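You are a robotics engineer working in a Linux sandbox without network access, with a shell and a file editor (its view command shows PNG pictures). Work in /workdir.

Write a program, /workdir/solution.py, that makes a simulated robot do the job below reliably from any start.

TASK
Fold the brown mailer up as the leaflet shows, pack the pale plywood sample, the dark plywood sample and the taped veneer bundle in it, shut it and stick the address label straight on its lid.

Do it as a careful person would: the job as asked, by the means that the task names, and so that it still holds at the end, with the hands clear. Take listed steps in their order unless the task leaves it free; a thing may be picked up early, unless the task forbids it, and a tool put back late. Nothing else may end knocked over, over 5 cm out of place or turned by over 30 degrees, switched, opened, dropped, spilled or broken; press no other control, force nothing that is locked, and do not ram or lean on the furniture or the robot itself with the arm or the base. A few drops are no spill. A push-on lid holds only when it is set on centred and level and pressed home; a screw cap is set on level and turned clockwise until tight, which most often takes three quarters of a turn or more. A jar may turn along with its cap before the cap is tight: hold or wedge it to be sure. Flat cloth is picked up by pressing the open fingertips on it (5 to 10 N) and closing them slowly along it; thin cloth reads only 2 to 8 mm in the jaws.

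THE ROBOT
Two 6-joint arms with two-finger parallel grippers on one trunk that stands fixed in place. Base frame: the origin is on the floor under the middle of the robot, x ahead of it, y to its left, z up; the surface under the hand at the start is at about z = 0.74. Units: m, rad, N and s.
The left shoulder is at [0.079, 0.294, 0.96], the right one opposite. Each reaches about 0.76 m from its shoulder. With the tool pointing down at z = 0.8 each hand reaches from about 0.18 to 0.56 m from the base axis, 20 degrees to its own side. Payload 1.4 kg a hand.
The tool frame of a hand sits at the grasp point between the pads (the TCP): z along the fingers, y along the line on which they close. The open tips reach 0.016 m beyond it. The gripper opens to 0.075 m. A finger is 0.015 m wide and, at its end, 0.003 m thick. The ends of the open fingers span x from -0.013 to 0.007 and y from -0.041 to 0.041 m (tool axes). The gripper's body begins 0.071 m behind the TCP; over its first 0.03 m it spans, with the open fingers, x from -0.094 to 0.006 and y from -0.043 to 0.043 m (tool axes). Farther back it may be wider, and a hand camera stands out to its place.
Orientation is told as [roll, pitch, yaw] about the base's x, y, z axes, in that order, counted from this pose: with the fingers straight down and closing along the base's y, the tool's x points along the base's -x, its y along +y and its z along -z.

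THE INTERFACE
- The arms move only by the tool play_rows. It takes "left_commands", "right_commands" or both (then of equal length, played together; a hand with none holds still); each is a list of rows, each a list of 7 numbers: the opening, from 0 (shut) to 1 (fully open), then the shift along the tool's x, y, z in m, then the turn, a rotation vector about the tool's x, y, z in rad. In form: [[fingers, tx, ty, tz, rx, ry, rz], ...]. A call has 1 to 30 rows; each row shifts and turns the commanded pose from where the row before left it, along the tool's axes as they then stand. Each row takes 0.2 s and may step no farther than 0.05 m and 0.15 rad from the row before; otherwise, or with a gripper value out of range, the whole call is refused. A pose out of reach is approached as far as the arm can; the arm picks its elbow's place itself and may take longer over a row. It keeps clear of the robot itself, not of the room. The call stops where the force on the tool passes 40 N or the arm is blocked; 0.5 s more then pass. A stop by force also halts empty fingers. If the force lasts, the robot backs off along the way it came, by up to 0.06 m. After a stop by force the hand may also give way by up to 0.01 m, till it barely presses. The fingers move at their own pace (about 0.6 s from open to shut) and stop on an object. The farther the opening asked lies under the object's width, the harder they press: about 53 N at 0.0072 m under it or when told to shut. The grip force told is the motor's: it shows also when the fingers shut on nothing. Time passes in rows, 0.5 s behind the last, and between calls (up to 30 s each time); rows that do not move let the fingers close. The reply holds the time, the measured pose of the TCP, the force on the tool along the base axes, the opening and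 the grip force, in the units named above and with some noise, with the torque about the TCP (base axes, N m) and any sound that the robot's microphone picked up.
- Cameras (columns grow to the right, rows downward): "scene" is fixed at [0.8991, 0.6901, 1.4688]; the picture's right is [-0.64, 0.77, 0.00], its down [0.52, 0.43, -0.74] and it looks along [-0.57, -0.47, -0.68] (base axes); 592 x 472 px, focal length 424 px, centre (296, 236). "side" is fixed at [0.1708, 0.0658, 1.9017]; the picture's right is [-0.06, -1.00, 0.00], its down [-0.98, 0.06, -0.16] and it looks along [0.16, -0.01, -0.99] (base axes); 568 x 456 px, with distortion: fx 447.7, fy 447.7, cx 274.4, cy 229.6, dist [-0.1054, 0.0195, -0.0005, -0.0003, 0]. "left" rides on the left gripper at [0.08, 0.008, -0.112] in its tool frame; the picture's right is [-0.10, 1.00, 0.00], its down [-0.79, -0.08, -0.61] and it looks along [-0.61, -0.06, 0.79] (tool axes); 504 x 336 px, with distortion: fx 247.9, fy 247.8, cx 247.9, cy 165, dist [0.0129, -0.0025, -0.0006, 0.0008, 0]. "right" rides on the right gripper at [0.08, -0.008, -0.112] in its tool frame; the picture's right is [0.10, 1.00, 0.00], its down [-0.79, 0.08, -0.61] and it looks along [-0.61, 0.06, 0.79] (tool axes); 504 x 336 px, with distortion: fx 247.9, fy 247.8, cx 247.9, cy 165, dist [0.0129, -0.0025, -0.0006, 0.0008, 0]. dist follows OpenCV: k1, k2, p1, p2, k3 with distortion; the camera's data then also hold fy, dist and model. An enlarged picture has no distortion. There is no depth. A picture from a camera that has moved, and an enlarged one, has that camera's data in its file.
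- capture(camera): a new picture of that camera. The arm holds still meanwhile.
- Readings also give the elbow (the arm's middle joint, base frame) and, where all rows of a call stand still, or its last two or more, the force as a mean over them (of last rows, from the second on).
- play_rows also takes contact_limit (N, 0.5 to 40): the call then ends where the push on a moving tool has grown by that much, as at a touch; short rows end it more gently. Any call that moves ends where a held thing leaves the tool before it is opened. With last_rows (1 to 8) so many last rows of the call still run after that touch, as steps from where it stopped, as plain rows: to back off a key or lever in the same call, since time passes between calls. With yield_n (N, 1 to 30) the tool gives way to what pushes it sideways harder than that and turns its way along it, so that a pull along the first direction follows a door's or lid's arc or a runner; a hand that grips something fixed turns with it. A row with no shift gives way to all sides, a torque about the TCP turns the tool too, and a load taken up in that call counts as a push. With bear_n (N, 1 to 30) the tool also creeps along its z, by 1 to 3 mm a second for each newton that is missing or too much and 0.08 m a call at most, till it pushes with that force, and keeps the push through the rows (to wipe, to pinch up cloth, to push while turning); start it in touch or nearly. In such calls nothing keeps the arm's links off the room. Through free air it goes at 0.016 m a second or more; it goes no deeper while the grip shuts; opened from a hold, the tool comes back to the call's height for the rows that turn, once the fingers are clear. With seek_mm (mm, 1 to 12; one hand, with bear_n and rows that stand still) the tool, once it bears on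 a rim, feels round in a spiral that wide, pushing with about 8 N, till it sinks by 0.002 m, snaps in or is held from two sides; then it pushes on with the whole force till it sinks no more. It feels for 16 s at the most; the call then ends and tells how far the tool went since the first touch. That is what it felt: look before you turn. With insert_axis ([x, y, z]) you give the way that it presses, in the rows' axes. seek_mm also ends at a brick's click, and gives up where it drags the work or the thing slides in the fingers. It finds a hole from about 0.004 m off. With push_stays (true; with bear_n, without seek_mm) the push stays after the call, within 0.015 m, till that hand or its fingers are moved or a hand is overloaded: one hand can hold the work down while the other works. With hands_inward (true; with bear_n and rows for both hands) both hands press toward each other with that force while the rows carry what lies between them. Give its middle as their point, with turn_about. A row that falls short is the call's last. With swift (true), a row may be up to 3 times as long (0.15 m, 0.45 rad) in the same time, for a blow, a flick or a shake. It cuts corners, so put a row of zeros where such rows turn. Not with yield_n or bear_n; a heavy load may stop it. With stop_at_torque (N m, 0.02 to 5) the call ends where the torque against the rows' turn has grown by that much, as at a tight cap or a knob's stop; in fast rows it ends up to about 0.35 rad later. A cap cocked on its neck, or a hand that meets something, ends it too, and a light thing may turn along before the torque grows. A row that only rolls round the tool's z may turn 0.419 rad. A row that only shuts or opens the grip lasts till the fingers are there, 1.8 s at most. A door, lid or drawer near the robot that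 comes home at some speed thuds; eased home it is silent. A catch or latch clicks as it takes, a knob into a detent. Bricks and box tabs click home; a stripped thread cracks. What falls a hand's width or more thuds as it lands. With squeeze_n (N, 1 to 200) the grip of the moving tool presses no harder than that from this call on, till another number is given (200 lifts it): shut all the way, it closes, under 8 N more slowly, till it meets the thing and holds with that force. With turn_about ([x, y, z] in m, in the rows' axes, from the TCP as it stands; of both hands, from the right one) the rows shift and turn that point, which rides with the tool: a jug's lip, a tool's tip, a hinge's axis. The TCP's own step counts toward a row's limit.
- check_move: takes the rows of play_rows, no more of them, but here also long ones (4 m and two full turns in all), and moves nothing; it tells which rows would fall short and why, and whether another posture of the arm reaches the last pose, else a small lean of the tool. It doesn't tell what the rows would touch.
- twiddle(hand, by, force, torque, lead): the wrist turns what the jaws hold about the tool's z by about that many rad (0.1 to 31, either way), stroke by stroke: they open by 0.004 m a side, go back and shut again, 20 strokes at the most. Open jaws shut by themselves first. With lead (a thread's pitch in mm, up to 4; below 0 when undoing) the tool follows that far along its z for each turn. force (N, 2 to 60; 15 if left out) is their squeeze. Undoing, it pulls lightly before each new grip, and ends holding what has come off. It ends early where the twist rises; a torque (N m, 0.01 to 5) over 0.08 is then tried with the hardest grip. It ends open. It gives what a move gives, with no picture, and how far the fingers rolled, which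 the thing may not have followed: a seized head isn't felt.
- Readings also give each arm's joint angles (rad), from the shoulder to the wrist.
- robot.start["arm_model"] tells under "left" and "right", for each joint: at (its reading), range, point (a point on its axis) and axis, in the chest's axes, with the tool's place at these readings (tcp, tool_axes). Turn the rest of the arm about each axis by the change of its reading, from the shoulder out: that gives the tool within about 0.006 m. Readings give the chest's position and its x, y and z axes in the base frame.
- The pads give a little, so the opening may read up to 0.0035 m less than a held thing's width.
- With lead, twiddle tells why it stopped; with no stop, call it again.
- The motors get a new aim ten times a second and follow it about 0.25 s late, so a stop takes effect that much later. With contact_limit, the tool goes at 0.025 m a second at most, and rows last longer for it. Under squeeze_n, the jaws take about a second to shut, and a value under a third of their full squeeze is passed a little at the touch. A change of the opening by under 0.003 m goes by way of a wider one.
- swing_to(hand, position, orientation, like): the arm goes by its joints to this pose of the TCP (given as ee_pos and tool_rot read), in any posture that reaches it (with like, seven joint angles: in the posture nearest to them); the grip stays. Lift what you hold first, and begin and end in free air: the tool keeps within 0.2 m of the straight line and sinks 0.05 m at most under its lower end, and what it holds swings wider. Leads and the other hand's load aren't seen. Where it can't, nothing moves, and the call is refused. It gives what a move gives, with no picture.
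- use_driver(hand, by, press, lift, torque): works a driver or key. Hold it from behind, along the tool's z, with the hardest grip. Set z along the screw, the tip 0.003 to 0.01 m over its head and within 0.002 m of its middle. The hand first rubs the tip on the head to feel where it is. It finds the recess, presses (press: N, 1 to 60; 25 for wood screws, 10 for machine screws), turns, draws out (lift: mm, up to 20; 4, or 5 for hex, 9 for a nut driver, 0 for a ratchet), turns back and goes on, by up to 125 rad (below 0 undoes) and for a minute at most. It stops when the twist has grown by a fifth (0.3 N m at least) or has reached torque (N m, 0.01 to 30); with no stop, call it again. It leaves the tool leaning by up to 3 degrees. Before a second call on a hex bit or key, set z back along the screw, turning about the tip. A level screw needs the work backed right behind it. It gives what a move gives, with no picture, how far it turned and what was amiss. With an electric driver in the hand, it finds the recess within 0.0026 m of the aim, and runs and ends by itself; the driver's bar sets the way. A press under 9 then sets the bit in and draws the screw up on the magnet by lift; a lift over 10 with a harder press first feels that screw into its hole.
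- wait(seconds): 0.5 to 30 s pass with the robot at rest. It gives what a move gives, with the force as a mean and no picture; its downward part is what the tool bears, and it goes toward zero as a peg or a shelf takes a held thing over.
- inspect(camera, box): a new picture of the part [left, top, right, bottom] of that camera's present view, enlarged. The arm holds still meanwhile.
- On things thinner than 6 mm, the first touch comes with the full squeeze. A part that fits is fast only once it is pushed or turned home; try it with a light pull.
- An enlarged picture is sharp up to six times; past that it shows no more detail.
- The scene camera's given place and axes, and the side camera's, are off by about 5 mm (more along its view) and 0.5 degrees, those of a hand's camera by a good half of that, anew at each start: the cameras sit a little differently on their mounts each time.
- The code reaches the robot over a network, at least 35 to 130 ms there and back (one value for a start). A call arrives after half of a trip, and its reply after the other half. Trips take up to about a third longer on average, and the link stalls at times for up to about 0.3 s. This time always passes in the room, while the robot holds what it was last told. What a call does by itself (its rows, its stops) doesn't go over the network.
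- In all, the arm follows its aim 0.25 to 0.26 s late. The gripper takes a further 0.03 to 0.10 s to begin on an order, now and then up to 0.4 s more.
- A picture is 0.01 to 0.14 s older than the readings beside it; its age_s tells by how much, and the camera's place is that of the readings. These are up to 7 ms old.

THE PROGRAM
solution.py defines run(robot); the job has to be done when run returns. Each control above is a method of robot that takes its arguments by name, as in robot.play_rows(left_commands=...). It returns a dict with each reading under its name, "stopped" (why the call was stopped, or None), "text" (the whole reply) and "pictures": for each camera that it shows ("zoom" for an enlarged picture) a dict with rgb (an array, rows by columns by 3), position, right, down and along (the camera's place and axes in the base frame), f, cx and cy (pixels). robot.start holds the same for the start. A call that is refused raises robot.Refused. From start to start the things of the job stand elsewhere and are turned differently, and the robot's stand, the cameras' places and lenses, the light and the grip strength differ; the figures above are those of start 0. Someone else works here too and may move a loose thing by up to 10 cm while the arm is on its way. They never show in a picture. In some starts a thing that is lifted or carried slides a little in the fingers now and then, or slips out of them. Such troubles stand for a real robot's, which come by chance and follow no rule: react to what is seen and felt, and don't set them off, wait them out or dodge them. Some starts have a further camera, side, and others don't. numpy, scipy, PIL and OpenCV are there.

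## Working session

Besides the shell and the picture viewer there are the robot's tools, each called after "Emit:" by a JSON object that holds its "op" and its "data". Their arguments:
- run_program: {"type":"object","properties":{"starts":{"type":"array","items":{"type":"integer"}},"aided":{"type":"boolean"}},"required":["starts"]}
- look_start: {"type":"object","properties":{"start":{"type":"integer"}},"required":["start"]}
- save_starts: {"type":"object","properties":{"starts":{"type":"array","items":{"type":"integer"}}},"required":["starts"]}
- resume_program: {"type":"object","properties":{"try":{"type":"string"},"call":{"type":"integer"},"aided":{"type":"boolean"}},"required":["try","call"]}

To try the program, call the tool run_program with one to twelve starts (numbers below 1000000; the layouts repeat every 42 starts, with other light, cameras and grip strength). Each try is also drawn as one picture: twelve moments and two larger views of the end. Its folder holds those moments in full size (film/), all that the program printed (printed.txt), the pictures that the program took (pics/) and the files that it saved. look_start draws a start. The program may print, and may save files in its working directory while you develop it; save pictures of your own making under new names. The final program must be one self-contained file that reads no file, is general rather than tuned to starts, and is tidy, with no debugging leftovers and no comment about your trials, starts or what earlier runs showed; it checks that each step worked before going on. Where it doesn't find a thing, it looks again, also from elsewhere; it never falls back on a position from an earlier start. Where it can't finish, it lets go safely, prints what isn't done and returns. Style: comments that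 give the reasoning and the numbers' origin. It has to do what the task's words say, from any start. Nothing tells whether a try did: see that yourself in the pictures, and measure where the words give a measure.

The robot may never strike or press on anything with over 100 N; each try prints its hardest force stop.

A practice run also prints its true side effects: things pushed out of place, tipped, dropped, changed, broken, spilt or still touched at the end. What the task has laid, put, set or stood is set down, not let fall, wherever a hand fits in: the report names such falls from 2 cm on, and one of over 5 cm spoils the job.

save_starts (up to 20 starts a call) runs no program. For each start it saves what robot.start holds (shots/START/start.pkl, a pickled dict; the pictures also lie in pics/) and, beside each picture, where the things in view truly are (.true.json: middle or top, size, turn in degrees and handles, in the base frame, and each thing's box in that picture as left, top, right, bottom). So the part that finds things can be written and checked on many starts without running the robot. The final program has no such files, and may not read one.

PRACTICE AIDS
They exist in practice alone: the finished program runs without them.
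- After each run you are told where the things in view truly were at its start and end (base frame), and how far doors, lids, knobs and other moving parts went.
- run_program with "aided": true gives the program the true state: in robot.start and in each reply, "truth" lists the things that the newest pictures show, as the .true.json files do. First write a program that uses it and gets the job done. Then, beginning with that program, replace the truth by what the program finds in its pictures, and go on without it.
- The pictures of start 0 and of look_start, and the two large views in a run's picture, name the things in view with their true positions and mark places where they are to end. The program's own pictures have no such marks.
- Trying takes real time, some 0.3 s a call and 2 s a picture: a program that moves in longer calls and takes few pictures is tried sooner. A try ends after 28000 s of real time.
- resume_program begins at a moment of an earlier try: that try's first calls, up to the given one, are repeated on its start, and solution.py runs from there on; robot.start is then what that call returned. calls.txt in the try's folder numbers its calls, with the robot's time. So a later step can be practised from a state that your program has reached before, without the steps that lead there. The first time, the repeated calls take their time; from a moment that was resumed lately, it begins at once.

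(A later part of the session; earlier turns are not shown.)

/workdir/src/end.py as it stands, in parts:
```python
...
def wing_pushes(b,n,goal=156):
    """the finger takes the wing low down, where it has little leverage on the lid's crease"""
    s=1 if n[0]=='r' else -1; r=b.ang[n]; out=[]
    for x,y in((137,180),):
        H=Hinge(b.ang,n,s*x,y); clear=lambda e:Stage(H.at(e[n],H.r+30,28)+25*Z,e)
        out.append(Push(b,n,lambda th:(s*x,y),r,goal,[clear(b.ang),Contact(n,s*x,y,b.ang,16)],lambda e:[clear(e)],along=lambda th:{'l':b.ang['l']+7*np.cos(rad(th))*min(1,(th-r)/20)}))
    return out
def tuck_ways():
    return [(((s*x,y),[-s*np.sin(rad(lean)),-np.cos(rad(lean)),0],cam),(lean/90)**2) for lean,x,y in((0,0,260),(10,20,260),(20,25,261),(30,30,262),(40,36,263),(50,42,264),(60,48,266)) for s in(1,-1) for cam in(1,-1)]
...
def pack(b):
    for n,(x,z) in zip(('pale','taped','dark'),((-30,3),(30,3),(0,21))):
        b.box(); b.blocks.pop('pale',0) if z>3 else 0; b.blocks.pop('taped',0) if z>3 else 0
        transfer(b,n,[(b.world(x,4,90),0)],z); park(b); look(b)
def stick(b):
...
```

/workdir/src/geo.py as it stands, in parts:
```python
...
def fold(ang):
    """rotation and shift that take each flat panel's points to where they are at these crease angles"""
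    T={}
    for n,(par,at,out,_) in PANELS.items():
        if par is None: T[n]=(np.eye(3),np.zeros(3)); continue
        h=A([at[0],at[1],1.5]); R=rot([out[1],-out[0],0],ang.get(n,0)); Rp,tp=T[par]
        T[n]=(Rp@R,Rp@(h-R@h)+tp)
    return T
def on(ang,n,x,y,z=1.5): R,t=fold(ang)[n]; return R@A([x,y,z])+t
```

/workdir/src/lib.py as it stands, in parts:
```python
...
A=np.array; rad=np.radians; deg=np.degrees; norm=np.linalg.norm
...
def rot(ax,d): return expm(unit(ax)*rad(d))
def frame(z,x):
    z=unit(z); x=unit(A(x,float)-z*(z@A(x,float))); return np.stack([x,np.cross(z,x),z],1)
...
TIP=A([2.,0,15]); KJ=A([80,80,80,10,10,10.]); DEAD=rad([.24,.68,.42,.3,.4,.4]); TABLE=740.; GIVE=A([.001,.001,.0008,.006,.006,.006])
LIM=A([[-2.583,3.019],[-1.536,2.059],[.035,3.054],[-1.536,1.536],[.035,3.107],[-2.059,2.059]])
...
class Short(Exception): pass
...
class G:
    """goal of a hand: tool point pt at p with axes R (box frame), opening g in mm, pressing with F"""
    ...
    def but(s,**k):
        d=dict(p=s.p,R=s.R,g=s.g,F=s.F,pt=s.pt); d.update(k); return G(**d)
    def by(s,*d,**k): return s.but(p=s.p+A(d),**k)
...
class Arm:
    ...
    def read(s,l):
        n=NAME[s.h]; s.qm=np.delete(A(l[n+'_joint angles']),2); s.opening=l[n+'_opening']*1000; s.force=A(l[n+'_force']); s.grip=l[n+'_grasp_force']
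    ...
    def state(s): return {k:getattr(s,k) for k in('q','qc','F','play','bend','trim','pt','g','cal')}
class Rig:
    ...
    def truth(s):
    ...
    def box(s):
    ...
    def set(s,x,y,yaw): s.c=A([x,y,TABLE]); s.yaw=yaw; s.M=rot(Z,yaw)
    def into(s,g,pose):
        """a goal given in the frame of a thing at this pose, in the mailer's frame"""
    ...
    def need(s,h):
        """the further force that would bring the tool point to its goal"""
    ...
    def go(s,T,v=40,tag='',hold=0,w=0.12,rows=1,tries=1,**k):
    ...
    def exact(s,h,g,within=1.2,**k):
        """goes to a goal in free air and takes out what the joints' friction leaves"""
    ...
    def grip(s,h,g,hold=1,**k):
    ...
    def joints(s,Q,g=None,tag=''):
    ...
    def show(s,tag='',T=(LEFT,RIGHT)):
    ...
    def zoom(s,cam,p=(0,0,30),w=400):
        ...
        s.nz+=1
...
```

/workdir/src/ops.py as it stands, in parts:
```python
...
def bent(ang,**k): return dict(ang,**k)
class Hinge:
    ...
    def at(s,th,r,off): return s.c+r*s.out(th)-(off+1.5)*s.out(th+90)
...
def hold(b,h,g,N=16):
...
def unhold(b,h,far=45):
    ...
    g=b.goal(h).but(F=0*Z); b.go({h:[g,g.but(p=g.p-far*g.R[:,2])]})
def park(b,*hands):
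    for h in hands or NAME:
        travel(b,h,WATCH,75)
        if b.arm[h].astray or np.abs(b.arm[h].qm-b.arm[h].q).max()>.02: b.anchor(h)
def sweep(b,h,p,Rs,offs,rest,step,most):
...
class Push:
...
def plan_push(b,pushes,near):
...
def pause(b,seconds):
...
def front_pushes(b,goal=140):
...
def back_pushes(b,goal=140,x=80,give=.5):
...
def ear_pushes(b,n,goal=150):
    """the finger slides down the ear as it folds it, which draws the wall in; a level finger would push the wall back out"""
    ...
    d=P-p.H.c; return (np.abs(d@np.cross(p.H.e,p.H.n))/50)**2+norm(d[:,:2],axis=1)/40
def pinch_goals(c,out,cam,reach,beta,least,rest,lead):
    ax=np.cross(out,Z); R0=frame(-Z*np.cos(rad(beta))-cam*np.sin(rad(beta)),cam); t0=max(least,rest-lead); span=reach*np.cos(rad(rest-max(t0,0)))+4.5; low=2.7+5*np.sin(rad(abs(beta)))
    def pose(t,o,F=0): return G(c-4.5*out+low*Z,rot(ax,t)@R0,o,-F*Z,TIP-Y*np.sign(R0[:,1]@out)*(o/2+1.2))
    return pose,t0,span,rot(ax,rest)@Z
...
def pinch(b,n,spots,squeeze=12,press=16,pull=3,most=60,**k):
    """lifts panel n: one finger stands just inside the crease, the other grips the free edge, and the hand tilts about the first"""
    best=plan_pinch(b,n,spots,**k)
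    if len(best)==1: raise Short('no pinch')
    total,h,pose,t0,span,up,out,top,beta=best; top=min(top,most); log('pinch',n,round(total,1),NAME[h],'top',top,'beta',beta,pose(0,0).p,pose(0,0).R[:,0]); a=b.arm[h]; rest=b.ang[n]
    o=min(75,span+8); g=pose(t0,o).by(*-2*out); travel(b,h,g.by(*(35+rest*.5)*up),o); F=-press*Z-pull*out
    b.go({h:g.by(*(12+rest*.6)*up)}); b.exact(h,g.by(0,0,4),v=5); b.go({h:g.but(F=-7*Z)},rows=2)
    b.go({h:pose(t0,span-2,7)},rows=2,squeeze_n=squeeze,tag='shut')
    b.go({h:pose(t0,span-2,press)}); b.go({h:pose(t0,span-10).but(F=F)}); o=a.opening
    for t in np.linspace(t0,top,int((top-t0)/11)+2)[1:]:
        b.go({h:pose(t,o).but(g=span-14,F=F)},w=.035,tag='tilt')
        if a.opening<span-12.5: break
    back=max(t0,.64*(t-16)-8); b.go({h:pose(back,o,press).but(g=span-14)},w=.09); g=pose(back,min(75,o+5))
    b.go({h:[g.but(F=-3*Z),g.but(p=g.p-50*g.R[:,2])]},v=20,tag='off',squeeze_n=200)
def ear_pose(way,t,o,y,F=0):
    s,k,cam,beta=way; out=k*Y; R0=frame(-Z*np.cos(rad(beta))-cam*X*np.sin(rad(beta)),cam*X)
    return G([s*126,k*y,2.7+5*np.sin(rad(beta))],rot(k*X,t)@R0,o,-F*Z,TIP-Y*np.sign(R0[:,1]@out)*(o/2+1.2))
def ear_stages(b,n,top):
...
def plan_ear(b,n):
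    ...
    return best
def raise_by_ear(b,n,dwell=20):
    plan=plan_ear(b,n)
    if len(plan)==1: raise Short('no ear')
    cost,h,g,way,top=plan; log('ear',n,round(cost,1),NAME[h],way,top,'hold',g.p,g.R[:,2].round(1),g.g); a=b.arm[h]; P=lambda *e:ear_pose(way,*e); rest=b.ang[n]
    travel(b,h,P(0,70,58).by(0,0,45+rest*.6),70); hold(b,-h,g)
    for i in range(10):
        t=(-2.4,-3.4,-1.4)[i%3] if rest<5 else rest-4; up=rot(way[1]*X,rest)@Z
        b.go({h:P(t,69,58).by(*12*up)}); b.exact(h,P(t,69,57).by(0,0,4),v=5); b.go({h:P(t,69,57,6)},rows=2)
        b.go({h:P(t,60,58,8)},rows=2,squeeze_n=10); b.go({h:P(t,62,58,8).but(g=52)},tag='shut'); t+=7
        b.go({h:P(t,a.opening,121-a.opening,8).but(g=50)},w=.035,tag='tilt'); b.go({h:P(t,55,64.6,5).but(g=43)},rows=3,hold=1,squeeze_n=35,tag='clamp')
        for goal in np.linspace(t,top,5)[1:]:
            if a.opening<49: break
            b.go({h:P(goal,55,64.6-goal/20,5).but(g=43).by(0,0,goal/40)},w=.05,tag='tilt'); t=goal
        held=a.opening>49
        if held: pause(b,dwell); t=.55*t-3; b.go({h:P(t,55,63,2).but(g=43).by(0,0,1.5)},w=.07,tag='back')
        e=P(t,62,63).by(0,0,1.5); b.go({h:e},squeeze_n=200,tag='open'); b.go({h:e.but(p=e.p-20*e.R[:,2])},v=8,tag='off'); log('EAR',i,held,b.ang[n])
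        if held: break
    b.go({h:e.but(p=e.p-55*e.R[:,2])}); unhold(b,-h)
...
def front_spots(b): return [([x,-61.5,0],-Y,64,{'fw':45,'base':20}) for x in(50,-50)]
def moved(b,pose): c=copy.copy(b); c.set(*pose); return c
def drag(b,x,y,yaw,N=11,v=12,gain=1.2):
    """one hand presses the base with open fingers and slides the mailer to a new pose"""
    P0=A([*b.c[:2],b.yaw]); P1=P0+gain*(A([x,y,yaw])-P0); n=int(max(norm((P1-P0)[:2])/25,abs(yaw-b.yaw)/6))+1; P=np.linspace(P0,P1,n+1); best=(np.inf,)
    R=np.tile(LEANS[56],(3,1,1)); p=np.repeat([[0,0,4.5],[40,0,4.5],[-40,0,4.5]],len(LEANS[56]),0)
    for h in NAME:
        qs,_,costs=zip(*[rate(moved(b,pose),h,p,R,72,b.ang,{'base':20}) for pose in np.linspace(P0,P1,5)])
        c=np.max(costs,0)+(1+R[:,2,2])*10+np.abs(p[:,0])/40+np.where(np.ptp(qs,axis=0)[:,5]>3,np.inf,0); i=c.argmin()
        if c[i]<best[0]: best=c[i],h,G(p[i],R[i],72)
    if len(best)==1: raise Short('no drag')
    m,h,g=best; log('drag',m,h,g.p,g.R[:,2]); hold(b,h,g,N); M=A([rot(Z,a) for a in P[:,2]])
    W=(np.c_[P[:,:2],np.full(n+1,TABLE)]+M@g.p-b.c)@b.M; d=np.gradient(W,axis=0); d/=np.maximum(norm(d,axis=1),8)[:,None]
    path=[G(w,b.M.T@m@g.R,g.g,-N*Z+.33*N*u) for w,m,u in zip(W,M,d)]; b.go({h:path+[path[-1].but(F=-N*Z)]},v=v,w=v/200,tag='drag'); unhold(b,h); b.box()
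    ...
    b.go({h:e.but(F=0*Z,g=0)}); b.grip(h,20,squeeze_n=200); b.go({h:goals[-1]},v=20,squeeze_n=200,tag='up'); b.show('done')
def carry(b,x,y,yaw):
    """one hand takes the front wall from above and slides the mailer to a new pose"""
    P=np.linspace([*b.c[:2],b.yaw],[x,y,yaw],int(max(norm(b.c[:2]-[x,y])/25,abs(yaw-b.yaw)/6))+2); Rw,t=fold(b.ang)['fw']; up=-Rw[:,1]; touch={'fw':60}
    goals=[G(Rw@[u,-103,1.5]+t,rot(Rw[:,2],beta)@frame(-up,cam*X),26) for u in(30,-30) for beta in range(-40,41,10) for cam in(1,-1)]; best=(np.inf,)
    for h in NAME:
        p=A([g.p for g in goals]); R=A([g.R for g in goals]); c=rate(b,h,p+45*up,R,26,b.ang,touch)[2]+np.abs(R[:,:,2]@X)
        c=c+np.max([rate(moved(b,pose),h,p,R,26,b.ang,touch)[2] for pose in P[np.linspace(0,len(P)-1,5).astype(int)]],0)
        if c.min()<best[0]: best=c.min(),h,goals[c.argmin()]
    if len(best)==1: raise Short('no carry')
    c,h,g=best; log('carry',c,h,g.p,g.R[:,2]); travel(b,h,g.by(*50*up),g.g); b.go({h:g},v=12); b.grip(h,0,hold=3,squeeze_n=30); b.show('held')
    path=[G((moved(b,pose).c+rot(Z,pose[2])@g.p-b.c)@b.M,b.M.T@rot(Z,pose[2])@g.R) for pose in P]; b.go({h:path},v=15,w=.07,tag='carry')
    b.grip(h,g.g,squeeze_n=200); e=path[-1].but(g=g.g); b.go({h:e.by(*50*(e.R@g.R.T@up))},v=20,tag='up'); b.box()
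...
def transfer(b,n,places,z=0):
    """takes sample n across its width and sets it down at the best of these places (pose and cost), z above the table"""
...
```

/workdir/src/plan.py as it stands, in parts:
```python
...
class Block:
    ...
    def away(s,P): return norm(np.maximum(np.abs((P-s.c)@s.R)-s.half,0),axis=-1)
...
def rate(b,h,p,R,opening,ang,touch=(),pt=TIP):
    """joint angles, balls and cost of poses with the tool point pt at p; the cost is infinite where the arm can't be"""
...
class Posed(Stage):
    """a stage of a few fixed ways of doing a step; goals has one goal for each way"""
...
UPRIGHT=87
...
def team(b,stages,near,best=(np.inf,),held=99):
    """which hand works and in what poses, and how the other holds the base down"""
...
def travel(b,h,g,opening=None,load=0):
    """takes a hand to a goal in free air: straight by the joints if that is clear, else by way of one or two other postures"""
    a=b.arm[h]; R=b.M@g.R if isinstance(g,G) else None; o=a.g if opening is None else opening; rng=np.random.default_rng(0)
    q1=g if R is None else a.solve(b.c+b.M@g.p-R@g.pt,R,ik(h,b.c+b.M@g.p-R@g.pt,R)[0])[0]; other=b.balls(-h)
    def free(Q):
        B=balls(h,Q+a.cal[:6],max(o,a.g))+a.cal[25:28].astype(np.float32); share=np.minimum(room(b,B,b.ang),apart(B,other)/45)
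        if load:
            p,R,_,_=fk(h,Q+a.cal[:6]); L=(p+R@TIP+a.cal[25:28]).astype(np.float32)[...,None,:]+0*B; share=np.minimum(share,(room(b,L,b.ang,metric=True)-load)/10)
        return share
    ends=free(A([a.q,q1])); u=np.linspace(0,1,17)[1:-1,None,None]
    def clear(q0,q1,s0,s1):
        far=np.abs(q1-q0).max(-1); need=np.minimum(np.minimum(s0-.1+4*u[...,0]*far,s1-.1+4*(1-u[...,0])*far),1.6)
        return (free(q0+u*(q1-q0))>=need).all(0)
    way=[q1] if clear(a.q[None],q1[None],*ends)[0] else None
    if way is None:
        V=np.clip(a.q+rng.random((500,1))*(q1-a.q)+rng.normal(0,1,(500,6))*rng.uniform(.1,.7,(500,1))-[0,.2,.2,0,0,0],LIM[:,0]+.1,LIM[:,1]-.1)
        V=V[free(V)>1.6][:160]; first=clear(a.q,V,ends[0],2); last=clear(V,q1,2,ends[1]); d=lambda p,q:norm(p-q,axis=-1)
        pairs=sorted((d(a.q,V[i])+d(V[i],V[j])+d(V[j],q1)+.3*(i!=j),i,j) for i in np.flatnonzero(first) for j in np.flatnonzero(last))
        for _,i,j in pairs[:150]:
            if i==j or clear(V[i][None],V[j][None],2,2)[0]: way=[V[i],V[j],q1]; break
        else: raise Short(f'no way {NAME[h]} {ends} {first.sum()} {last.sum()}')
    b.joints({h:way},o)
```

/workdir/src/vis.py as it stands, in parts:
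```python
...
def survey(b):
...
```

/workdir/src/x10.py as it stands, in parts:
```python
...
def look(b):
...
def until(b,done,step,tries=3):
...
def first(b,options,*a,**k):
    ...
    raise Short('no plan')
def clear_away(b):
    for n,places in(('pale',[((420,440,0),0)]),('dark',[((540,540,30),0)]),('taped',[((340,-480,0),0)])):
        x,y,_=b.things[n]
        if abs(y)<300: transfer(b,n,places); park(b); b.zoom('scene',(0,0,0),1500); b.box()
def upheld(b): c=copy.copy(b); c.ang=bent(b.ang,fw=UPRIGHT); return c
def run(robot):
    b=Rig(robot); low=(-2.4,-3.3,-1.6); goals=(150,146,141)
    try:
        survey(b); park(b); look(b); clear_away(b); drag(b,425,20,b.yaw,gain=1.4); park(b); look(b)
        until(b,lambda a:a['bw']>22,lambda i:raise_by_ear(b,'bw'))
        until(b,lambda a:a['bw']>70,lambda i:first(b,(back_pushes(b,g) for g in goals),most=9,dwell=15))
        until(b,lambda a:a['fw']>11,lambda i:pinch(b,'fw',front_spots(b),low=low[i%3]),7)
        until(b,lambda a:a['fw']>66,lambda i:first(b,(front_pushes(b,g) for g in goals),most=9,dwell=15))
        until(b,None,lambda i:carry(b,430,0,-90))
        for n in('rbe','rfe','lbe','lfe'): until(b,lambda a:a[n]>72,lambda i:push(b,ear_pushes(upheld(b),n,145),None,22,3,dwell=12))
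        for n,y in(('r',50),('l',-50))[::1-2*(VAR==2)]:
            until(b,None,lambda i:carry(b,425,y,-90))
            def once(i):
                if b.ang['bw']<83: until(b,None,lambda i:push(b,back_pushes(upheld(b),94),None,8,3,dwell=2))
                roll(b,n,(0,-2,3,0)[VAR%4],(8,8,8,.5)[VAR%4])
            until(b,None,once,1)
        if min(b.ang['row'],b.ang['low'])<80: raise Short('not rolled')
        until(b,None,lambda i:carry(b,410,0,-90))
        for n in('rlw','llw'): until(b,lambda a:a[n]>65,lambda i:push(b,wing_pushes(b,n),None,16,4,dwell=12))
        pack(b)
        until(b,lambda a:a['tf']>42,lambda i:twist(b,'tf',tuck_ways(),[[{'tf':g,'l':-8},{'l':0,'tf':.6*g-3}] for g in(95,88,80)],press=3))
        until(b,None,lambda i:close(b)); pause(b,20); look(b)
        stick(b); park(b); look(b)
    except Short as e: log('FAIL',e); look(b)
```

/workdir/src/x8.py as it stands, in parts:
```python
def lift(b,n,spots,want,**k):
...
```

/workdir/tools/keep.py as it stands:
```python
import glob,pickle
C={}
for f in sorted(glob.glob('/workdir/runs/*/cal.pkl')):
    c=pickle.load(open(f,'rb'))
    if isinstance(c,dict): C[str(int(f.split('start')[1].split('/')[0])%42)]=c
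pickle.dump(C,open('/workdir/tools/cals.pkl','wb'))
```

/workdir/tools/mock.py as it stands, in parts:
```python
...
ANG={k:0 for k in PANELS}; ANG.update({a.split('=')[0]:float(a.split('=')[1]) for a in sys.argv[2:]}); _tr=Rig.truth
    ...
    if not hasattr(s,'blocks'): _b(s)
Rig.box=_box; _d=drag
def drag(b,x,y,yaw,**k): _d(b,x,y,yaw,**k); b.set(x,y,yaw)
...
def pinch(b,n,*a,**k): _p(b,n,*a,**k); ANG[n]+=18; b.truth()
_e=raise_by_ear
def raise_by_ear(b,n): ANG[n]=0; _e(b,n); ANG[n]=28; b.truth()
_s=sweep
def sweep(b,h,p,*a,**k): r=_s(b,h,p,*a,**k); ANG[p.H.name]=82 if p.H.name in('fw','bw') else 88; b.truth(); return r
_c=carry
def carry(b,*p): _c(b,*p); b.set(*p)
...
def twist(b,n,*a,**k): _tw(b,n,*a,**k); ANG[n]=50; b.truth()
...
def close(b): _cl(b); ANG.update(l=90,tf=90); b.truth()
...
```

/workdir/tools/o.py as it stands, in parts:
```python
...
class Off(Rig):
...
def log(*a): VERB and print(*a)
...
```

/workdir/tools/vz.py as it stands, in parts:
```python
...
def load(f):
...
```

```bash
cd /workdir; cp src/ops.py src/ops_v5.py
python3 - <<'E'
import re
s=open('/workdir/src/ops.py').read()
def cut(s,a,b): i=s.index(a); j=s.index(b); return s[:i],s[j:]
p,q=cut(s,'def pinch_goals','def ear_pose'); s=p+q
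p,q=cut(s,'def raise_by_ear','def moved')
s=p+'''def take_ear(b,h,way,rest,top):
    """pinches an ear up off the table, clamps it edge to edge and tilts it, and its wall with it, to top"""
    a=b.arm[h]; P=lambda *e:ear_pose(way,*e); up=rot(way[1]*X,rest)@Z
    for i in range(10):
        t=(-2.4,-3.4,-1.4)[i%3] if rest<5 else rest-4
        b.go({h:P(t,69,58).by(*12*up)}); b.exact(h,P(t,69,57).by(0,0,4),v=5); b.go({h:P(t,69,57,6)},rows=2)
        b.go({h:P(t,60,58,8)},rows=2,squeeze_n=10); b.go({h:P(t,62,58,8).but(g=52)},tag='shut'); t+=7
        b.go({h:P(t,a.opening,121-a.opening,8).but(g=50)},w=.035,tag='tilt'); b.go({h:P(t,55,64.6,5).but(g=43)},rows=3,hold=1,squeeze_n=35,tag='clamp')
        for goal in np.linspace(t,top,int((top-t)/15)+2)[1:]:
            if a.opening<49: break
            b.go({h:P(goal,55,64.6-goal/20,5).but(g=43).by(0,0,goal/40)},w=.05,tag='tilt'); t=goal
        log('EAR',i,a.opening)
        if a.opening>49: return
        drop_ear(b,h,way,t,20)
    raise Short('ear slips')
def drop_ear(b,h,way,t,far=55):
    e=ear_pose(way,t,62,63).by(0,0,1.5); b.go({h:e},squeeze_n=200,tag='open'); b.go({h:e.but(p=e.p-20*e.R[:,2])},v=8,tag='off'); b.go({h:e.but(p=e.p-far*e.R[:,2])})
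def raise_by_ear(b,n,dwell=20):
    plan=plan_ear(b,n)
    if len(plan)==1: raise Short('no ear')
    cost,h,g,way,top=plan; log('plan ear',n,round(cost,1),NAME[h],way,top,'hold',g.p,g.R[:,2].round(1),g.g); rest=b.ang[n]
    travel(b,h,ear_pose(way,0,70,58).by(0,0,45+rest*.6),70); hold(b,-h,g); take_ear(b,h,way,rest,top); pause(b,dwell); t=.55*top-3
    b.go({h:ear_pose(way,t,55,63,2).but(g=43).by(0,0,1.5)},w=.07,tag='back'); drop_ear(b,h,way,t); unhold(b,-h)
def slide_path(b,pose): return np.linspace([*b.c[:2],b.yaw],pose,int(max(norm(b.c[:2]-pose[:2])/25,abs(pose[2]-b.yaw)/6))+2)
def plan_haul(b,pose,top=12):
    P=slide_path(b,pose); best=(np.inf,)
    for n in('bw','fw'):
        ways,stages=ear_stages(b,n,top); last=stages[-1]; ang=last.ang
        for h in NAME:
            cost=lambda b,s:rate(b,h,A([g.p+g.R@(TIP-g.pt) for g in s.goals]),A([g.R for g in s.goals]),s.opening,s.ang,s.touch)
            c=stages[0].like+np.max([cost(b,s)[2] for s in stages],0)
            if c.min()>=best[0]: continue
            qs,_,cs=zip(*[cost(moved(b,p),last) for p in P[np.linspace(0,len(P)-1,5).astype(int)]])
            c=c+np.max([*cs,cost(moved(b,pose),stages[0])[2]],0)+np.where(np.abs(np.diff(qs,axis=0)).max((0,2))>1.5,np.inf,0)
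            if c.min()<best[0]: best=c.min(),h,ways[c.argmin()],b.ang[n]
    return best
def haul(b,*pose,top=12):
    """slides the flat blank to a new pose by one of its ears"""
    plan=plan_haul(b,pose)
    if len(plan)==1: raise Short('no haul')
    cost,h,way,rest=plan; log('plan haul',round(cost,1),NAME[h],way); travel(b,h,ear_pose(way,0,70,58).by(0,0,45+rest*.6),70); take_ear(b,h,way,rest,top)
    g=ear_pose(way,top-4,55,64).but(g=43).by(0,0,4); b.go({h:[b.into(g,p) for p in slide_path(b,pose)]},v=15,w=.07,tag='haul'); b.set(*pose); drop_ear(b,h,way,top-8); b.box()
'''+q
p,q=cut(s,'def drag','def carry')
s=p+'''RAISE=((15,4,4,45,55,1.2),(35,6,6,45,55,1.5),(60,7,6,45,55,1.7),(80,7,6,45,55,2),(90,8,7,45,55,2.5))
ROLL=((90,28,12,42,55,3),(90,52,13,38,48,3.5),(90,74,13,35,40,4),(90,90,15,33,32,5),(90,90,35,35,22,4.5),(90,90,55,39,12,4),(90,89,72,43,4,3.5),(90,78,93,45,0,3.5),(90,74,104,45,0,3))
class Flap:
    """stages of a hand at side flap n. The inner finger pushes the inner wall at r from its crease, and the outer finger comes to back the outer wall"""
    def __init__(s,b,n):
        s.n=n; s.s=1 if n=='r' else -1; s.ways=[(beta,cam,y) for beta in(0,10,20,30,40) for cam in(-1,1) for y in(0,-12,-22)]; s.stages=[]; s.now=bent(b.ang,fw=UPRIGHT)
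    def add(s,x,z,t,o,ang,F=(0,0)):
        goals=[]
        for beta,cam,y in s.ways:
            R=rot(Y,s.s*t)@rot(X,beta)@frame(-Z,cam*Y); goals.append(G([s.s*x,y,z],R,o,[s.s*F[0],0,F[1]],TIP-Y*np.sign(s.s*R[0,1])*o/2))
        s.stages.append(Posed(goals,ang,{s.n+k:70 for k in('ow','wt','iw','fe','be')},A([(beta/30)**2+abs(y+10)/24 for beta,_,y in s.ways])/10))
    def push(s,ow,wt,iw,r,t,f,gap=0):
        ang=bent(s.now,**{s.n+k:a for k,a in zip(('ow','wt','iw'),(ow,wt,iw))}); R,t0=fold(ang)[s.n+'iw']; x,_,z=(R@[s.s*(173.1+r),0,-1.5-gap]+t0)*[s.s,1,1]
        s.add(x,z,t,(ow>85)*np.clip((105-x)/np.cos(rad(t)),0,75),ang,f*(R[:,2]*[s.s,1,1])[::2])
def raise_flap(b,n,lift=34):
    """the mailer is lifted by its front wall, so that a finger gets under the flat flap"""
    f=Flap(b,n); x,_,z=on(f.now,n+'iw',f.s*235.8,0,0)*[f.s,1,1]; z=max(6.5,z-20)
    for e in((x+30,z+45,50),(x+20,z+2,55),(x-14,z,55)): f.add(*e,0,f.now)
    for e in RAISE[:3]: f.push(*e)
    f.push(28,3,3,45,55,0); f.push(28,3,3,90,55,0,8); plan=team(b,f.stages,None)
    if len(plan)==1: raise Short('no plan')
    cost,h,g,_,goals=plan; log('plan raise',n,round(cost,1),NAME[h],'hold',g.way)
    travel(b,h,goals[0],0); hold(b,-h,g); b.go({-h:[g,g.by(0,0,lift)]},v=8,tag='lift')
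    b.go({h:goals[1]},v=15); b.go({h:goals[2]},v=6,tag='under'); b.go({-h:[g,g.but(F=-13*Z)],h:goals[3]},v=6,tag='lower')
    b.go({h:goals[4:6]},v=10,tag='raise'); b.go({h:goals[6:]},v=15,tag='out'); unhold(b,-h)
def roll_stages(b,n,dr=0):
    f=Flap(b,n); ow,wt,iw=(b.ang[n+k] for k in('ow','wt','iw')); f.push(ow,wt,iw,90,55,0,15); f.push(ow,wt,iw,45,55,0,15)
    for e in RAISE:
        if e[0]>ow: f.push(*e)
    for e in ROLL: f.push(*e[:3],e[3]+dr*(e[2]<60),*e[4:])
    ang=f.stages[-1].ang; f.add(94,20,0,14,ang); f.add(88,85,0,24,ang); f.add(97.5,80,0,0,ang)
    return f.stages
def roll(b,n,dr=0,dwell=8,squeeze=10):
    stages=roll_stages(b,n,dr); plan=team(b,stages,None); s=1 if n=='r' else -1; state=lambda tag:log(tag,b.clicks-clicks,[b.ang[n+k] for k in('ow','wt','iw')],b.ang['bw'])
    if len(plan)==1: raise Short('no plan')
    cost,h,g,_,goals=plan; log('plan roll',n,round(cost,1),NAME[h],goals[-1].p,goals[-1].R[:,2],goals[-1].R[:,0],'hold',g.way); clicks=b.clicks
    travel(b,h,goals[0],0); hold(b,-h,g); b.go({h:goals[1]},v=15,squeeze_n=squeeze); dF=0*Z; path=goals[2:-3]
    for i,e in enumerate(path,len(ROLL)-len(path)):
        for k in range(1+2*(i>1)):
            b.go({h:e.but(F=e.F+dF)},v=8,w=.07,tag=f'roll{i}'); free=[i<5,1,1]; need=b.need(h)*free; dF=dF*free+.6*need; dF*=min(1,6/(norm(dF)+1e-6))
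            if norm(need)<1.5: break
        if i==3: pause(b,dwell); state('DWELT')
    shut,up,over=goals[-3:]; b.go({h:shut.but(g=0)},rows=3,hold=4); b.show('shut'); state('SHUT'); b.zoom('scene',(0,0,40),330)
    b.go({h:[shut.by(0,y,-z,g=0,F=-.9*squeeze*Z) for y,z in((8,2),(-8,4),(0,6))]},v=4,tag='slide'); pause(b,4); state('SLID')
    b.go({h:shut.but(p=b.at(h,shut.pt))}); b.grip(h,24,squeeze_n=200); state('OPEN'); b.go({h:up},v=20,tag='up'); b.truth()
    if b.ang[n+'ow']>80:
        b.exact(h,over); b.go({h:over.by(0,0,-13)},v=5); b.go({h:over.by(0,0,-14,F=-22*Z)},tag='press'); pause(b,5); b.zoom('scene',(0,0,40),330); state('PRESSED'); b.go({h:[over.by(0,0,-13),over.by(0,0,15)]})
    unhold(b,-h); state('ROLLED')
'''+q
s=s.replace("P=np.linspace([*b.c[:2],b.yaw],[x,y,yaw],int(max(norm(b.c[:2]-[x,y])/25,abs(yaw-b.yaw)/6))+2); Rw","P=slide_path(b,(x,y,yaw)); Rw")
open('/workdir/src/ops.py','w').write(s)
m=open('/workdir/tools/mock.py').read()
p,q=cut(m,'Rig.box=_box; _d=drag','_e=raise_by_ear')
m=p+'''Rig.box=_box; _rf=raise_flap
def raise_flap(b,n): _rf(b,n); ANG[n+'ow']=27; b.truth()
_tk=take_ear
def take_ear(b,h,*a):
    try: _tk(b,h,*a)
    except Short as e:
        if str(e)!='ear slips': raise
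'''+q
m=m.replace("'pinch',","")
open('/workdir/tools/mock.py','w').write(m)
E
export OMP_NUM_THREADS=1; cat > /tmp/a.py <<'E'
exec(open('/workdir/tools/o.py').read())
if sys.argv[1]=='0':
  for x in(460,420):
    o=''
    for yaw in(-100,-115,-130):
        b=Off((x,0,yaw),fw=27,bw=28); p=plan_push(b,back_pushes(b,146),near_hinge); o+=f'{yaw}: back '+(f'{p[0]:.0f}{NAME[p[1]][0]}' if p else '-')+'  '
        b=Off((x,0,yaw),fw=27,bw=84); p=plan_push(b,front_pushes(b,146),near_hinge); o+=f'front '+(f'{p[0]:.0f}{NAME[p[1]][0]}' if p else '-')+'  '
    print(x,o,flush=True)
else:
  for y in(50,0,-50):
    b=Off((425,y,-90),fw=85,bw=87,rfe=88,rbe=88,lfe=88,lbe=88,row=27,low=27); p=team(b,roll_stages(b,'r'),None); print(y,p[0],len(p)>1 and (p[1],p[2].way,p[4][-1].R[:,2]))
  for pose in((433,22,-87),(462,-21,-88),(269,174,-113),(266,229,-39),(419,118,-200),(394,10,7)):
    for d in(1,.5): 
        b=Off(pose); t=A(pose)+d*(A([440,10,-115])-pose); print(pose,d,plan_haul(b,t)[:3])
E
(python3 /tmp/a.py 0 > /tmp/o0 &  python3 /tmp/a.py 1 > /tmp/o1; wait); cat /tmp/o0 /tmp/o1
```

```text
460 -100: back 18r  front 16r  -115: back 13r  front 15r  -130: back 12r  front 15r  
420 -100: back 15r  front 20l  -115: back 12r  front 17l  -130: back 11r  front 15l  
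50 2.046730285091326 (1, (-32, -40, -1), array([ 0. ,  0.3, -0.9]))
0 2.0467372602317484 (1, (-32, -40, -1), array([ 0. ,  0.3, -0.9]))
-50 2.0467393207829447 (1, (-32, -40, -1), array([ 0. ,  0.3, -0.9]))
(433, 22, -87) 1 (np.float64(0.027777777777777776), 1, (1, 1, 1, 26))
(433, 22, -87) 0.5 (np.float64(0.027777777777777776), 1, (1, 1, 1, 26))
(462, -21, -88) 1 (np.float64(0.027777777777777776), 1, (1, -1, 1, 26))
(462, -21, -88) 0.5 (np.float64(0.027777777777777776), -1, (-1, -1, -1, 26))
(269, 174, -113) 1 (np.float64(0.027777777777777776), 1, (1, 1, 1, 26))
(269, 174, -113) 0.5 (np.float64(0.027777777777777776), -1, (1, 1, -1, 26))
(266, 229, -39) 1 (np.float64(0.11557161739678828), 1, (1, -1, 1, 26))
(266, 229, -39) 0.5 (np.float64(0.027777777777777776), -1, (1, 1, -1, 26))
(419, 118, -200) 1 (np.float64(0.027777777777777776), -1, (-1, -1, 1, 26))
(419, 118, -200) 0.5 (np.float64(0.027777777777777776), -1, (-1, -1, 1, 26))
(394, 10, 7) 1 (np.float64(1.602579766876536), -1, (1, -1, -1, 38))
(394, 10, 7) 0.5 (np.float64(0.027777777777777776), 1, (1, -1, -1, 26))
```

```bash
cd /workdir; python3 - <<'E'
s=open('/workdir/src/x10.py').read()
i=s.index('def run(robot)')
s=s[:i]+'''def run(robot):
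    b=Rig(robot); goals=(148,144,140)
    try:
        survey(b); park(b); look(b); clear_away(b); until(b,None,lambda i:haul(b,440,10,-115))
        for n in('fw','bw'): until(b,lambda a:a[n]>14+8*(n=='bw'),lambda i:raise_by_ear(b,n,10))
        until(b,lambda a:a['bw']>70,lambda i:first(b,(back_pushes(b,g) for g in goals),most=9,dwell=15))
        until(b,lambda a:a['fw']>66,lambda i:first(b,(front_pushes(b,g) for g in goals),most=9,dwell=10))
        until(b,None,lambda i:carry(b,425,0,-90))
        for n in('rbe','rfe','lbe','lfe'): until(b,lambda a:a[n]>70,lambda i:push(b,ear_pushes(upheld(b),n,136),None,22,3,dwell=10))
        for n in'rl': until(b,lambda a:a[n+'ow']>15,lambda i:raise_flap(b,n))
        until(b,lambda a:a['bw']>85.5,lambda i:push(b,back_pushes(upheld(b),95),None,8,3,dwell=4))
        for n in'rl': until(b,None,lambda i:roll(b,n,(0,-12)[VAR%2],8,10 if n=='r' else 20),1)
        if min(b.ang['row'],b.ang['low'])<80: raise Short('not rolled')
        until(b,None,lambda i:carry(b,410,0,-90))
        for n in('rlw','llw'): until(b,lambda a:a[n]>65,lambda i:push(b,wing_pushes(b,n),None,16,4,dwell=12))
        pack(b)
        until(b,lambda a:a['tf']>42,lambda i:twist(b,'tf',tuck_ways(),[[{'tf':g,'l':-8},{'l':0,'tf':.6*g-3}] for g in(95,88,80)],press=3))
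        until(b,None,lambda i:close(b)); pause(b,20); look(b)
        stick(b); park(b); look(b)
    except Short as e: log('FAIL',e); look(b)
'''
open('/workdir/src/x11.py','w').write(s)
m=open('/workdir/tools/mock.py').read().replace("def raise_by_ear(b,n): ANG[n]=0; _e(b,n)","def raise_by_ear(b,n,*a): _e(b,n,*a)").replace("ANG[p.H.name]=82 if p.H.name in('fw','bw') else 88","ANG[p.H.name]=82 if p.H.name in('fw','bw') and p.ths[-1]>100 else 88")
open('/workdir/tools/mock.py','w').write(m)
E
python3 tools/mk.py x11; export OMP_NUM_THREADS=1; (python3 tools/mock.py 37 >/tmp/o0 2>&1 & python3 tools/mock.py 83 > /tmp/o1 2>&1; wait); cut -c1-130 /tmp/o0; tail -3 /tmp/o1 | cut -c1-200; grep -E "FAIL|RETRY" /tmp/o1
```

```text
time 983.3999999999974 cpu 23
plan haul 0.0 left (1, -1, -1, 26)
plan ear fw 0.9 right (1, -1, 1, 32) 60 hold [-44.  -44.    4.5] [ 0.  0. -1.] 56
plan ear bw 1.2 right (1, 1, 1, 26) 60 hold [-44.  -22.    4.5] [ 0.  0. -1.] 56
plan bw 14.4 right 80 hold [ 44.  -44.    4.5] [ 0.   0.6 -0.8] 0
plan fw 16.3 right 45 hold [-22.   22.    4.5] [ 0.   0.2 -1. ] 0
carry 0.0 -1 [ 30.  -67.3  42.6] [ 0.   0.1 -1. ]
carry 430.6 L[71 -57 43] d[0 0 0] F[0 0 0] 
plan rbe 3.4 right 150 hold [-32.  -63.5  39.9] [ 0.2  0.1 -1. ] 0
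plan rfe 0.1 right 150 hold [-32.  -63.5  39.9] [ 0.2  0.1 -1. ] 0
plan lbe 2.9 left -150 hold [ 32.  -63.5  39.9] [-0.3  0.  -0.9] 0
plan lfe 0.1 left -150 hold [ 32.  -63.5  39.9] [-0.2  0.1 -1. ] 0
plan raise r 0.1 right hold (-32, 0, -1)
plan raise l 1.2 left hold (32, 0, 1)
plan bw 2.9 left -80 hold [ 32.  -63.5  39.9] [ 0.   0.1 -1. ] 0
plan roll r 2.0 right [ 97.5 -12.   80. ] [ 0.   0.3 -0.9] [ 0.  -0.9 -0.3] hold (-32, -40, -1)
plan roll l 2.4 left [-97.5 -12.   80. ] [ 0.   0.3 -0.9] [ 0.  -0.9 -0.3] hold (32, 40, 1)
carry 0.0 -1 [ 30.  -61.5  43. ] [ 0.  0. -1.]
carry 751.6 L[30 -77 42] d[0 0 0] F[0 0 0] 
plan rlw 0.9 right 137 hold [-32.  -63.5  39.9] [ 0.2  0.1 -1. ] 0
plan llw 0.9 left -137 hold [ 32.  -63.5  39.9] [-0.2  0.1 -1. ] 0
transfer pale 1.4 left [-347.    57.     6.9] [-0.2  0.6 -0.8] [-30.    4.    9.9]
transfer taped 1.5 right [363.  -50.    6.9] [-0.6  0.1 -0.8] [30.   4.   9.9]
transfer dark 1.4 left [-536.    69.     6.9] [-0.6 -0.2 -0.8] [ 0.   4.  27.9]
plan twist tf 3.0 right [{'tf': 95, 'l': -8}, {'l': 0, 'tf': 54.0}] [ 36.   61.5 203. ] [-0.6 -0.  -0.8] [ 0.8 -0.  -0.6] None
plan close 2.2 left [  0.   51.8 177.1] [ 0.5  0.1 -0.9] [56, 56, 59, 61, 54, 46, 47, 53, 60, 62, 61, 75, 75, 75, 75]
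press 938.4 L[0 -16 72] d[0 0 0] F[0 0 0] o75 
label 0.6400000000000001 [-0.3  0.9 -0.4]
press 0.015770774585390526

RETRY no plan
FAIL gave up

RETRY no way left [1.8 4.3] 0 158
RETRY no plan
RETRY no plan
RETRY no plan
FAIL gave up
```

```bash
cd /workdir; cut -c1-150 /tmp/o1; grep -v '!!' /tmp/m_start83/log.txt | grep -B6 -m1 RETRY | cut -c1-160
```

```text
time 615.4999999999989 cpu 14
transfer pale 0.4 left [-251.   117.8    5.5] [ 0.3  0.2 -1. ] [-462.2  -25.9    5.5]
plan haul 0.0 right (1, -1, 1, 26)
plan ear fw 0.8 right (1, -1, 1, 26) 60 hold [-44.  -44.    4.5] [ 0.  0. -1.] 56
plan ear bw 1.2 right (1, 1, 1, 26) 60 hold [-44.  -22.    4.5] [ 0.  0. -1.] 56
plan bw 14.6 right 80 hold [ 44.  -44.    4.5] [ 0.   0.6 -0.8] 0
plan fw 15.7 left 45 hold [-44.   22.    4.5] [-0.2  0.1 -1. ] 0
RETRY no way left [1.8 4.3] 0 158
carry 0.0 -1 [ 30.  -67.3  42.6] [ 0.   0.1 -1. ]
carry 448.2 L[70 -58 42] d[0 0 0] F[-1 0 -1] 
plan rbe 2.4 right 150 hold [-32.  -63.5  39.9] [ 0.2  0.1 -1. ] 0
plan rfe 0.1 right 150 hold [-32.  -63.5  39.9] [ 0.2  0.1 -1. ] 0
plan lbe 2.4 left -150 hold [ 32.  -63.5  39.9] [-0.2  0.1 -1. ] 0
plan lfe 0.1 left -150 hold [ 32.  -63.5  39.9] [-0.2  0.1 -1. ] 0
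plan raise r 2.5 right hold (-32, 0, -1)
RETRY no plan
RETRY no plan
RETRY no plan
FAIL gave up

fw105r47x-2 421.0 L[47 -43 46] d[0 0 0] F[-1 0 -1] 
fw115r49x-2 421.9 L[45 -33 43] d[0 0 0] F[-1 0 -1] 
fw126r50x-2 422.8 L[45 -25 38] d[0 0 0] F[-1 0 -1] 
fw137r52x-2 423.7 L[45 -18 31] d[0 0 0] F[-1 0 -1] 
top 423.7 L[45 -18 31] d[0 0 0] F[-1 0 -1] R[-44 22 4] d[0 0 0] F[0 -1 1] fw=82
out 426.2 L[45 -76 53] d[0 0 0] F[-1 0 -1] 
RETRY no way left [1.8 4.3] 0 158
```

```bash
cd /workdir; grep -v '!!' /tmp/m_start83/log.txt | grep -B3 -m2 "RETRY no plan" | cut -c1-160;  python3 - <<'E'
import json,glob
for s in(33,37,41):
    th={t['name']:t for f in glob.glob(f'shots/{s}/pics/*.true.json') for t in json.load(open(f))['things']}
    print(s,[(n[:5],t['centre'][:2],t['yaw']) for n,t in th.items() if 'mailer' not in n])
E
```

```text
ANG 615.5 {'fw': 82, 'bw': 82, 'rfe': 88, 'rbe': 88, 'row': 27, 'lfe': 88, 'lbe': 88}
   no pose left 2
   no pose right 0
RETRY no plan
ANG 615.5 {'fw': 82, 'bw': 82, 'rfe': 88, 'rbe': 88, 'row': 27, 'lfe': 88, 'lbe': 88}
   no pose left 2
   no pose right 0
RETRY no plan
33 [('pale ', [0.435, 0.232], 64.0), ('dark ', [0.637, 0.325], -10.0), ('taped', [0.499, -0.497], 51.0), ('addre', [0.698, -0.405], -107.0)]
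37 [('pale ', [0.467, 0.347], -161.0), ('dark ', [0.479, 0.536], 110.0), ('taped', [0.36, -0.363], -102.0), ('addre', [0.64, -0.236], -53.0)]
41 [('pale ', [0.571, 0.234], 124.0), ('dark ', [0.401, 0.331], 1.0), ('taped', [0.371, -0.337], 48.0), ('addre', [0.66, -0.33], -74.0)]
```

```bash
cd /workdir; python3 - <<'E'
s=open('/workdir/src/plan.py').read()
i=s.index("    def clear(q0,q1,s0,s1):"); j=s.index("    b.joints({h:way},o)")
s=s[:i]+'''    def clear(q0,q1,s0,s1):
        far=want*2.5*np.abs(q1-q0).max(-1); need=np.minimum(np.minimum(s0-.1+u[...,0]*far,s1-.1+(1-u[...,0])*far),want)
        return (free(q0+u*(q1-q0))>=need).all(0)
    d=lambda p,q:norm(p-q,axis=-1); way=None
    for want in(1.6,1.1,.7):
        if clear(a.q[None],q1[None],*ends)[0]: way=[q1]; break
        V=np.clip(a.q+rng.random((500,1))*(q1-a.q)+rng.normal(0,1,(500,6))*rng.uniform(.1,.7,(500,1))-[0,.2,.2,0,0,0],LIM[:,0]+.1,LIM[:,1]-.1)
        V=V[free(V)>want][:160]; first=clear(a.q,V,ends[0],2); last=clear(V,q1,2,ends[1])
        pairs=sorted((d(a.q,V[i])+d(V[i],V[j])+d(V[j],q1)+.3*(i!=j),i,j) for i in np.flatnonzero(first) for j in np.flatnonzero(last))
        way=next(([V[i],V[j],q1] for _,i,j in pairs[:150] if i==j or clear(V[i][None],V[j][None],2,2)[0]),None)
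        if way: break
    else: raise Short(f'no way {NAME[h]} {ends} {first.sum()} {last.sum()}')
'''+s[j:]
open('/workdir/src/plan.py','w').write(s)
s=open('/workdir/src/ops.py').read()
s=s.replace('''def park(b,*hands):
    for h in hands or NAME:
        travel(b,h,WATCH,75)
''','''def park(b,*hands):
    for h in hands or sorted(NAME,key=lambda h:-b.at(h)[2]):
        travel(b,h,WATCH,75)
''')
open('/workdir/src/ops.py','w').write(s)
s=open('/workdir/src/x11.py').read()
i=s.index('def clear_away'); j=s.index('def upheld')
s=s[:i]+'''def clear_away(b):
    for n in('pale','dark','taped'):
        x,y,_=b.things[n]
        if abs(y)<400 and x<600 or abs(y)<300:
            spots=[A([u,v*np.sign(y),750]) for u in(360,420,480,540) for v in(440,490,540)]
            places=[((*p[:2],yaw),abs(p[0]-400)/100+abs(abs(p[1])-490)/100) for p in spots if all(k.away(p)>85 for m,k in b.blocks.items() if m!=n) for yaw in(0,60,120)]
            transfer(b,n,places); park(b); b.zoom('scene',(0,0,0),1500); b.box()
'''+s[j:]
open('/workdir/src/x11.py','w').write(s)
E
python3 tools/mk.py x11; export OMP_NUM_THREADS=1; (python3 tools/mock.py 33 >/tmp/o0 2>&1 & python3 tools/mock.py 83 > /tmp/o1 2>&1; wait); grep -E "FAIL|RETRY|time|Error|transfer" /tmp/o0 /tmp/o1 | cut -c1-120
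```

```text
/tmp/o0:time 993.199999999997 cpu 28
/tmp/o0:transfer pale 0.2 left [-215.7  -96.7    4. ] [ 0.  0. -1.] [-451.2 -203.2    4. ]
/tmp/o0:transfer pale 1.4 left [-440.   -50.     6.9] [ 0.   0.6 -0.8] [-30.    4.    9.9]
/tmp/o0:transfer taped 1.4 right [497.   89.    6.9] [-0.5  0.4 -0.8] [30.   4.   9.9]
/tmp/o0:transfer dark 1.4 left [-325.   227.     6.9] [ 0.1  0.6 -0.8] [ 0.   4.  27.9]
/tmp/o1:time 1025.9999999999968 cpu 30
/tmp/o1:transfer pale 0.6 left [-251.   117.8    5.5] [ 0.3  0.2 -1. ] [-512.2  -24.1    5.5]
/tmp/o1:transfer dark 1.3 left [-353.9  -48.7    4. ] [ 0.  0. -1.] [-560.    37.6    4. ]
/tmp/o1:transfer taped 0.2 right [ 312.6 -102.     4. ] [ 0.  0. -1.] [467.2 -58.3   4. ]
/tmp/o1:transfer pale 1.4 left [-440.   -50.     6.9] [ 0.   0.6 -0.8] [-30.    4.    9.9]
/tmp/o1:transfer taped 1.4 right [440.  -50.    6.9] [ 0.   0.6 -0.8] [30.   4.   9.9]
/tmp/o1:transfer dark 1.4 left [-540.    70.     6.9] [ 0.   0.6 -0.8] [ 0.   4.  27.9]
```

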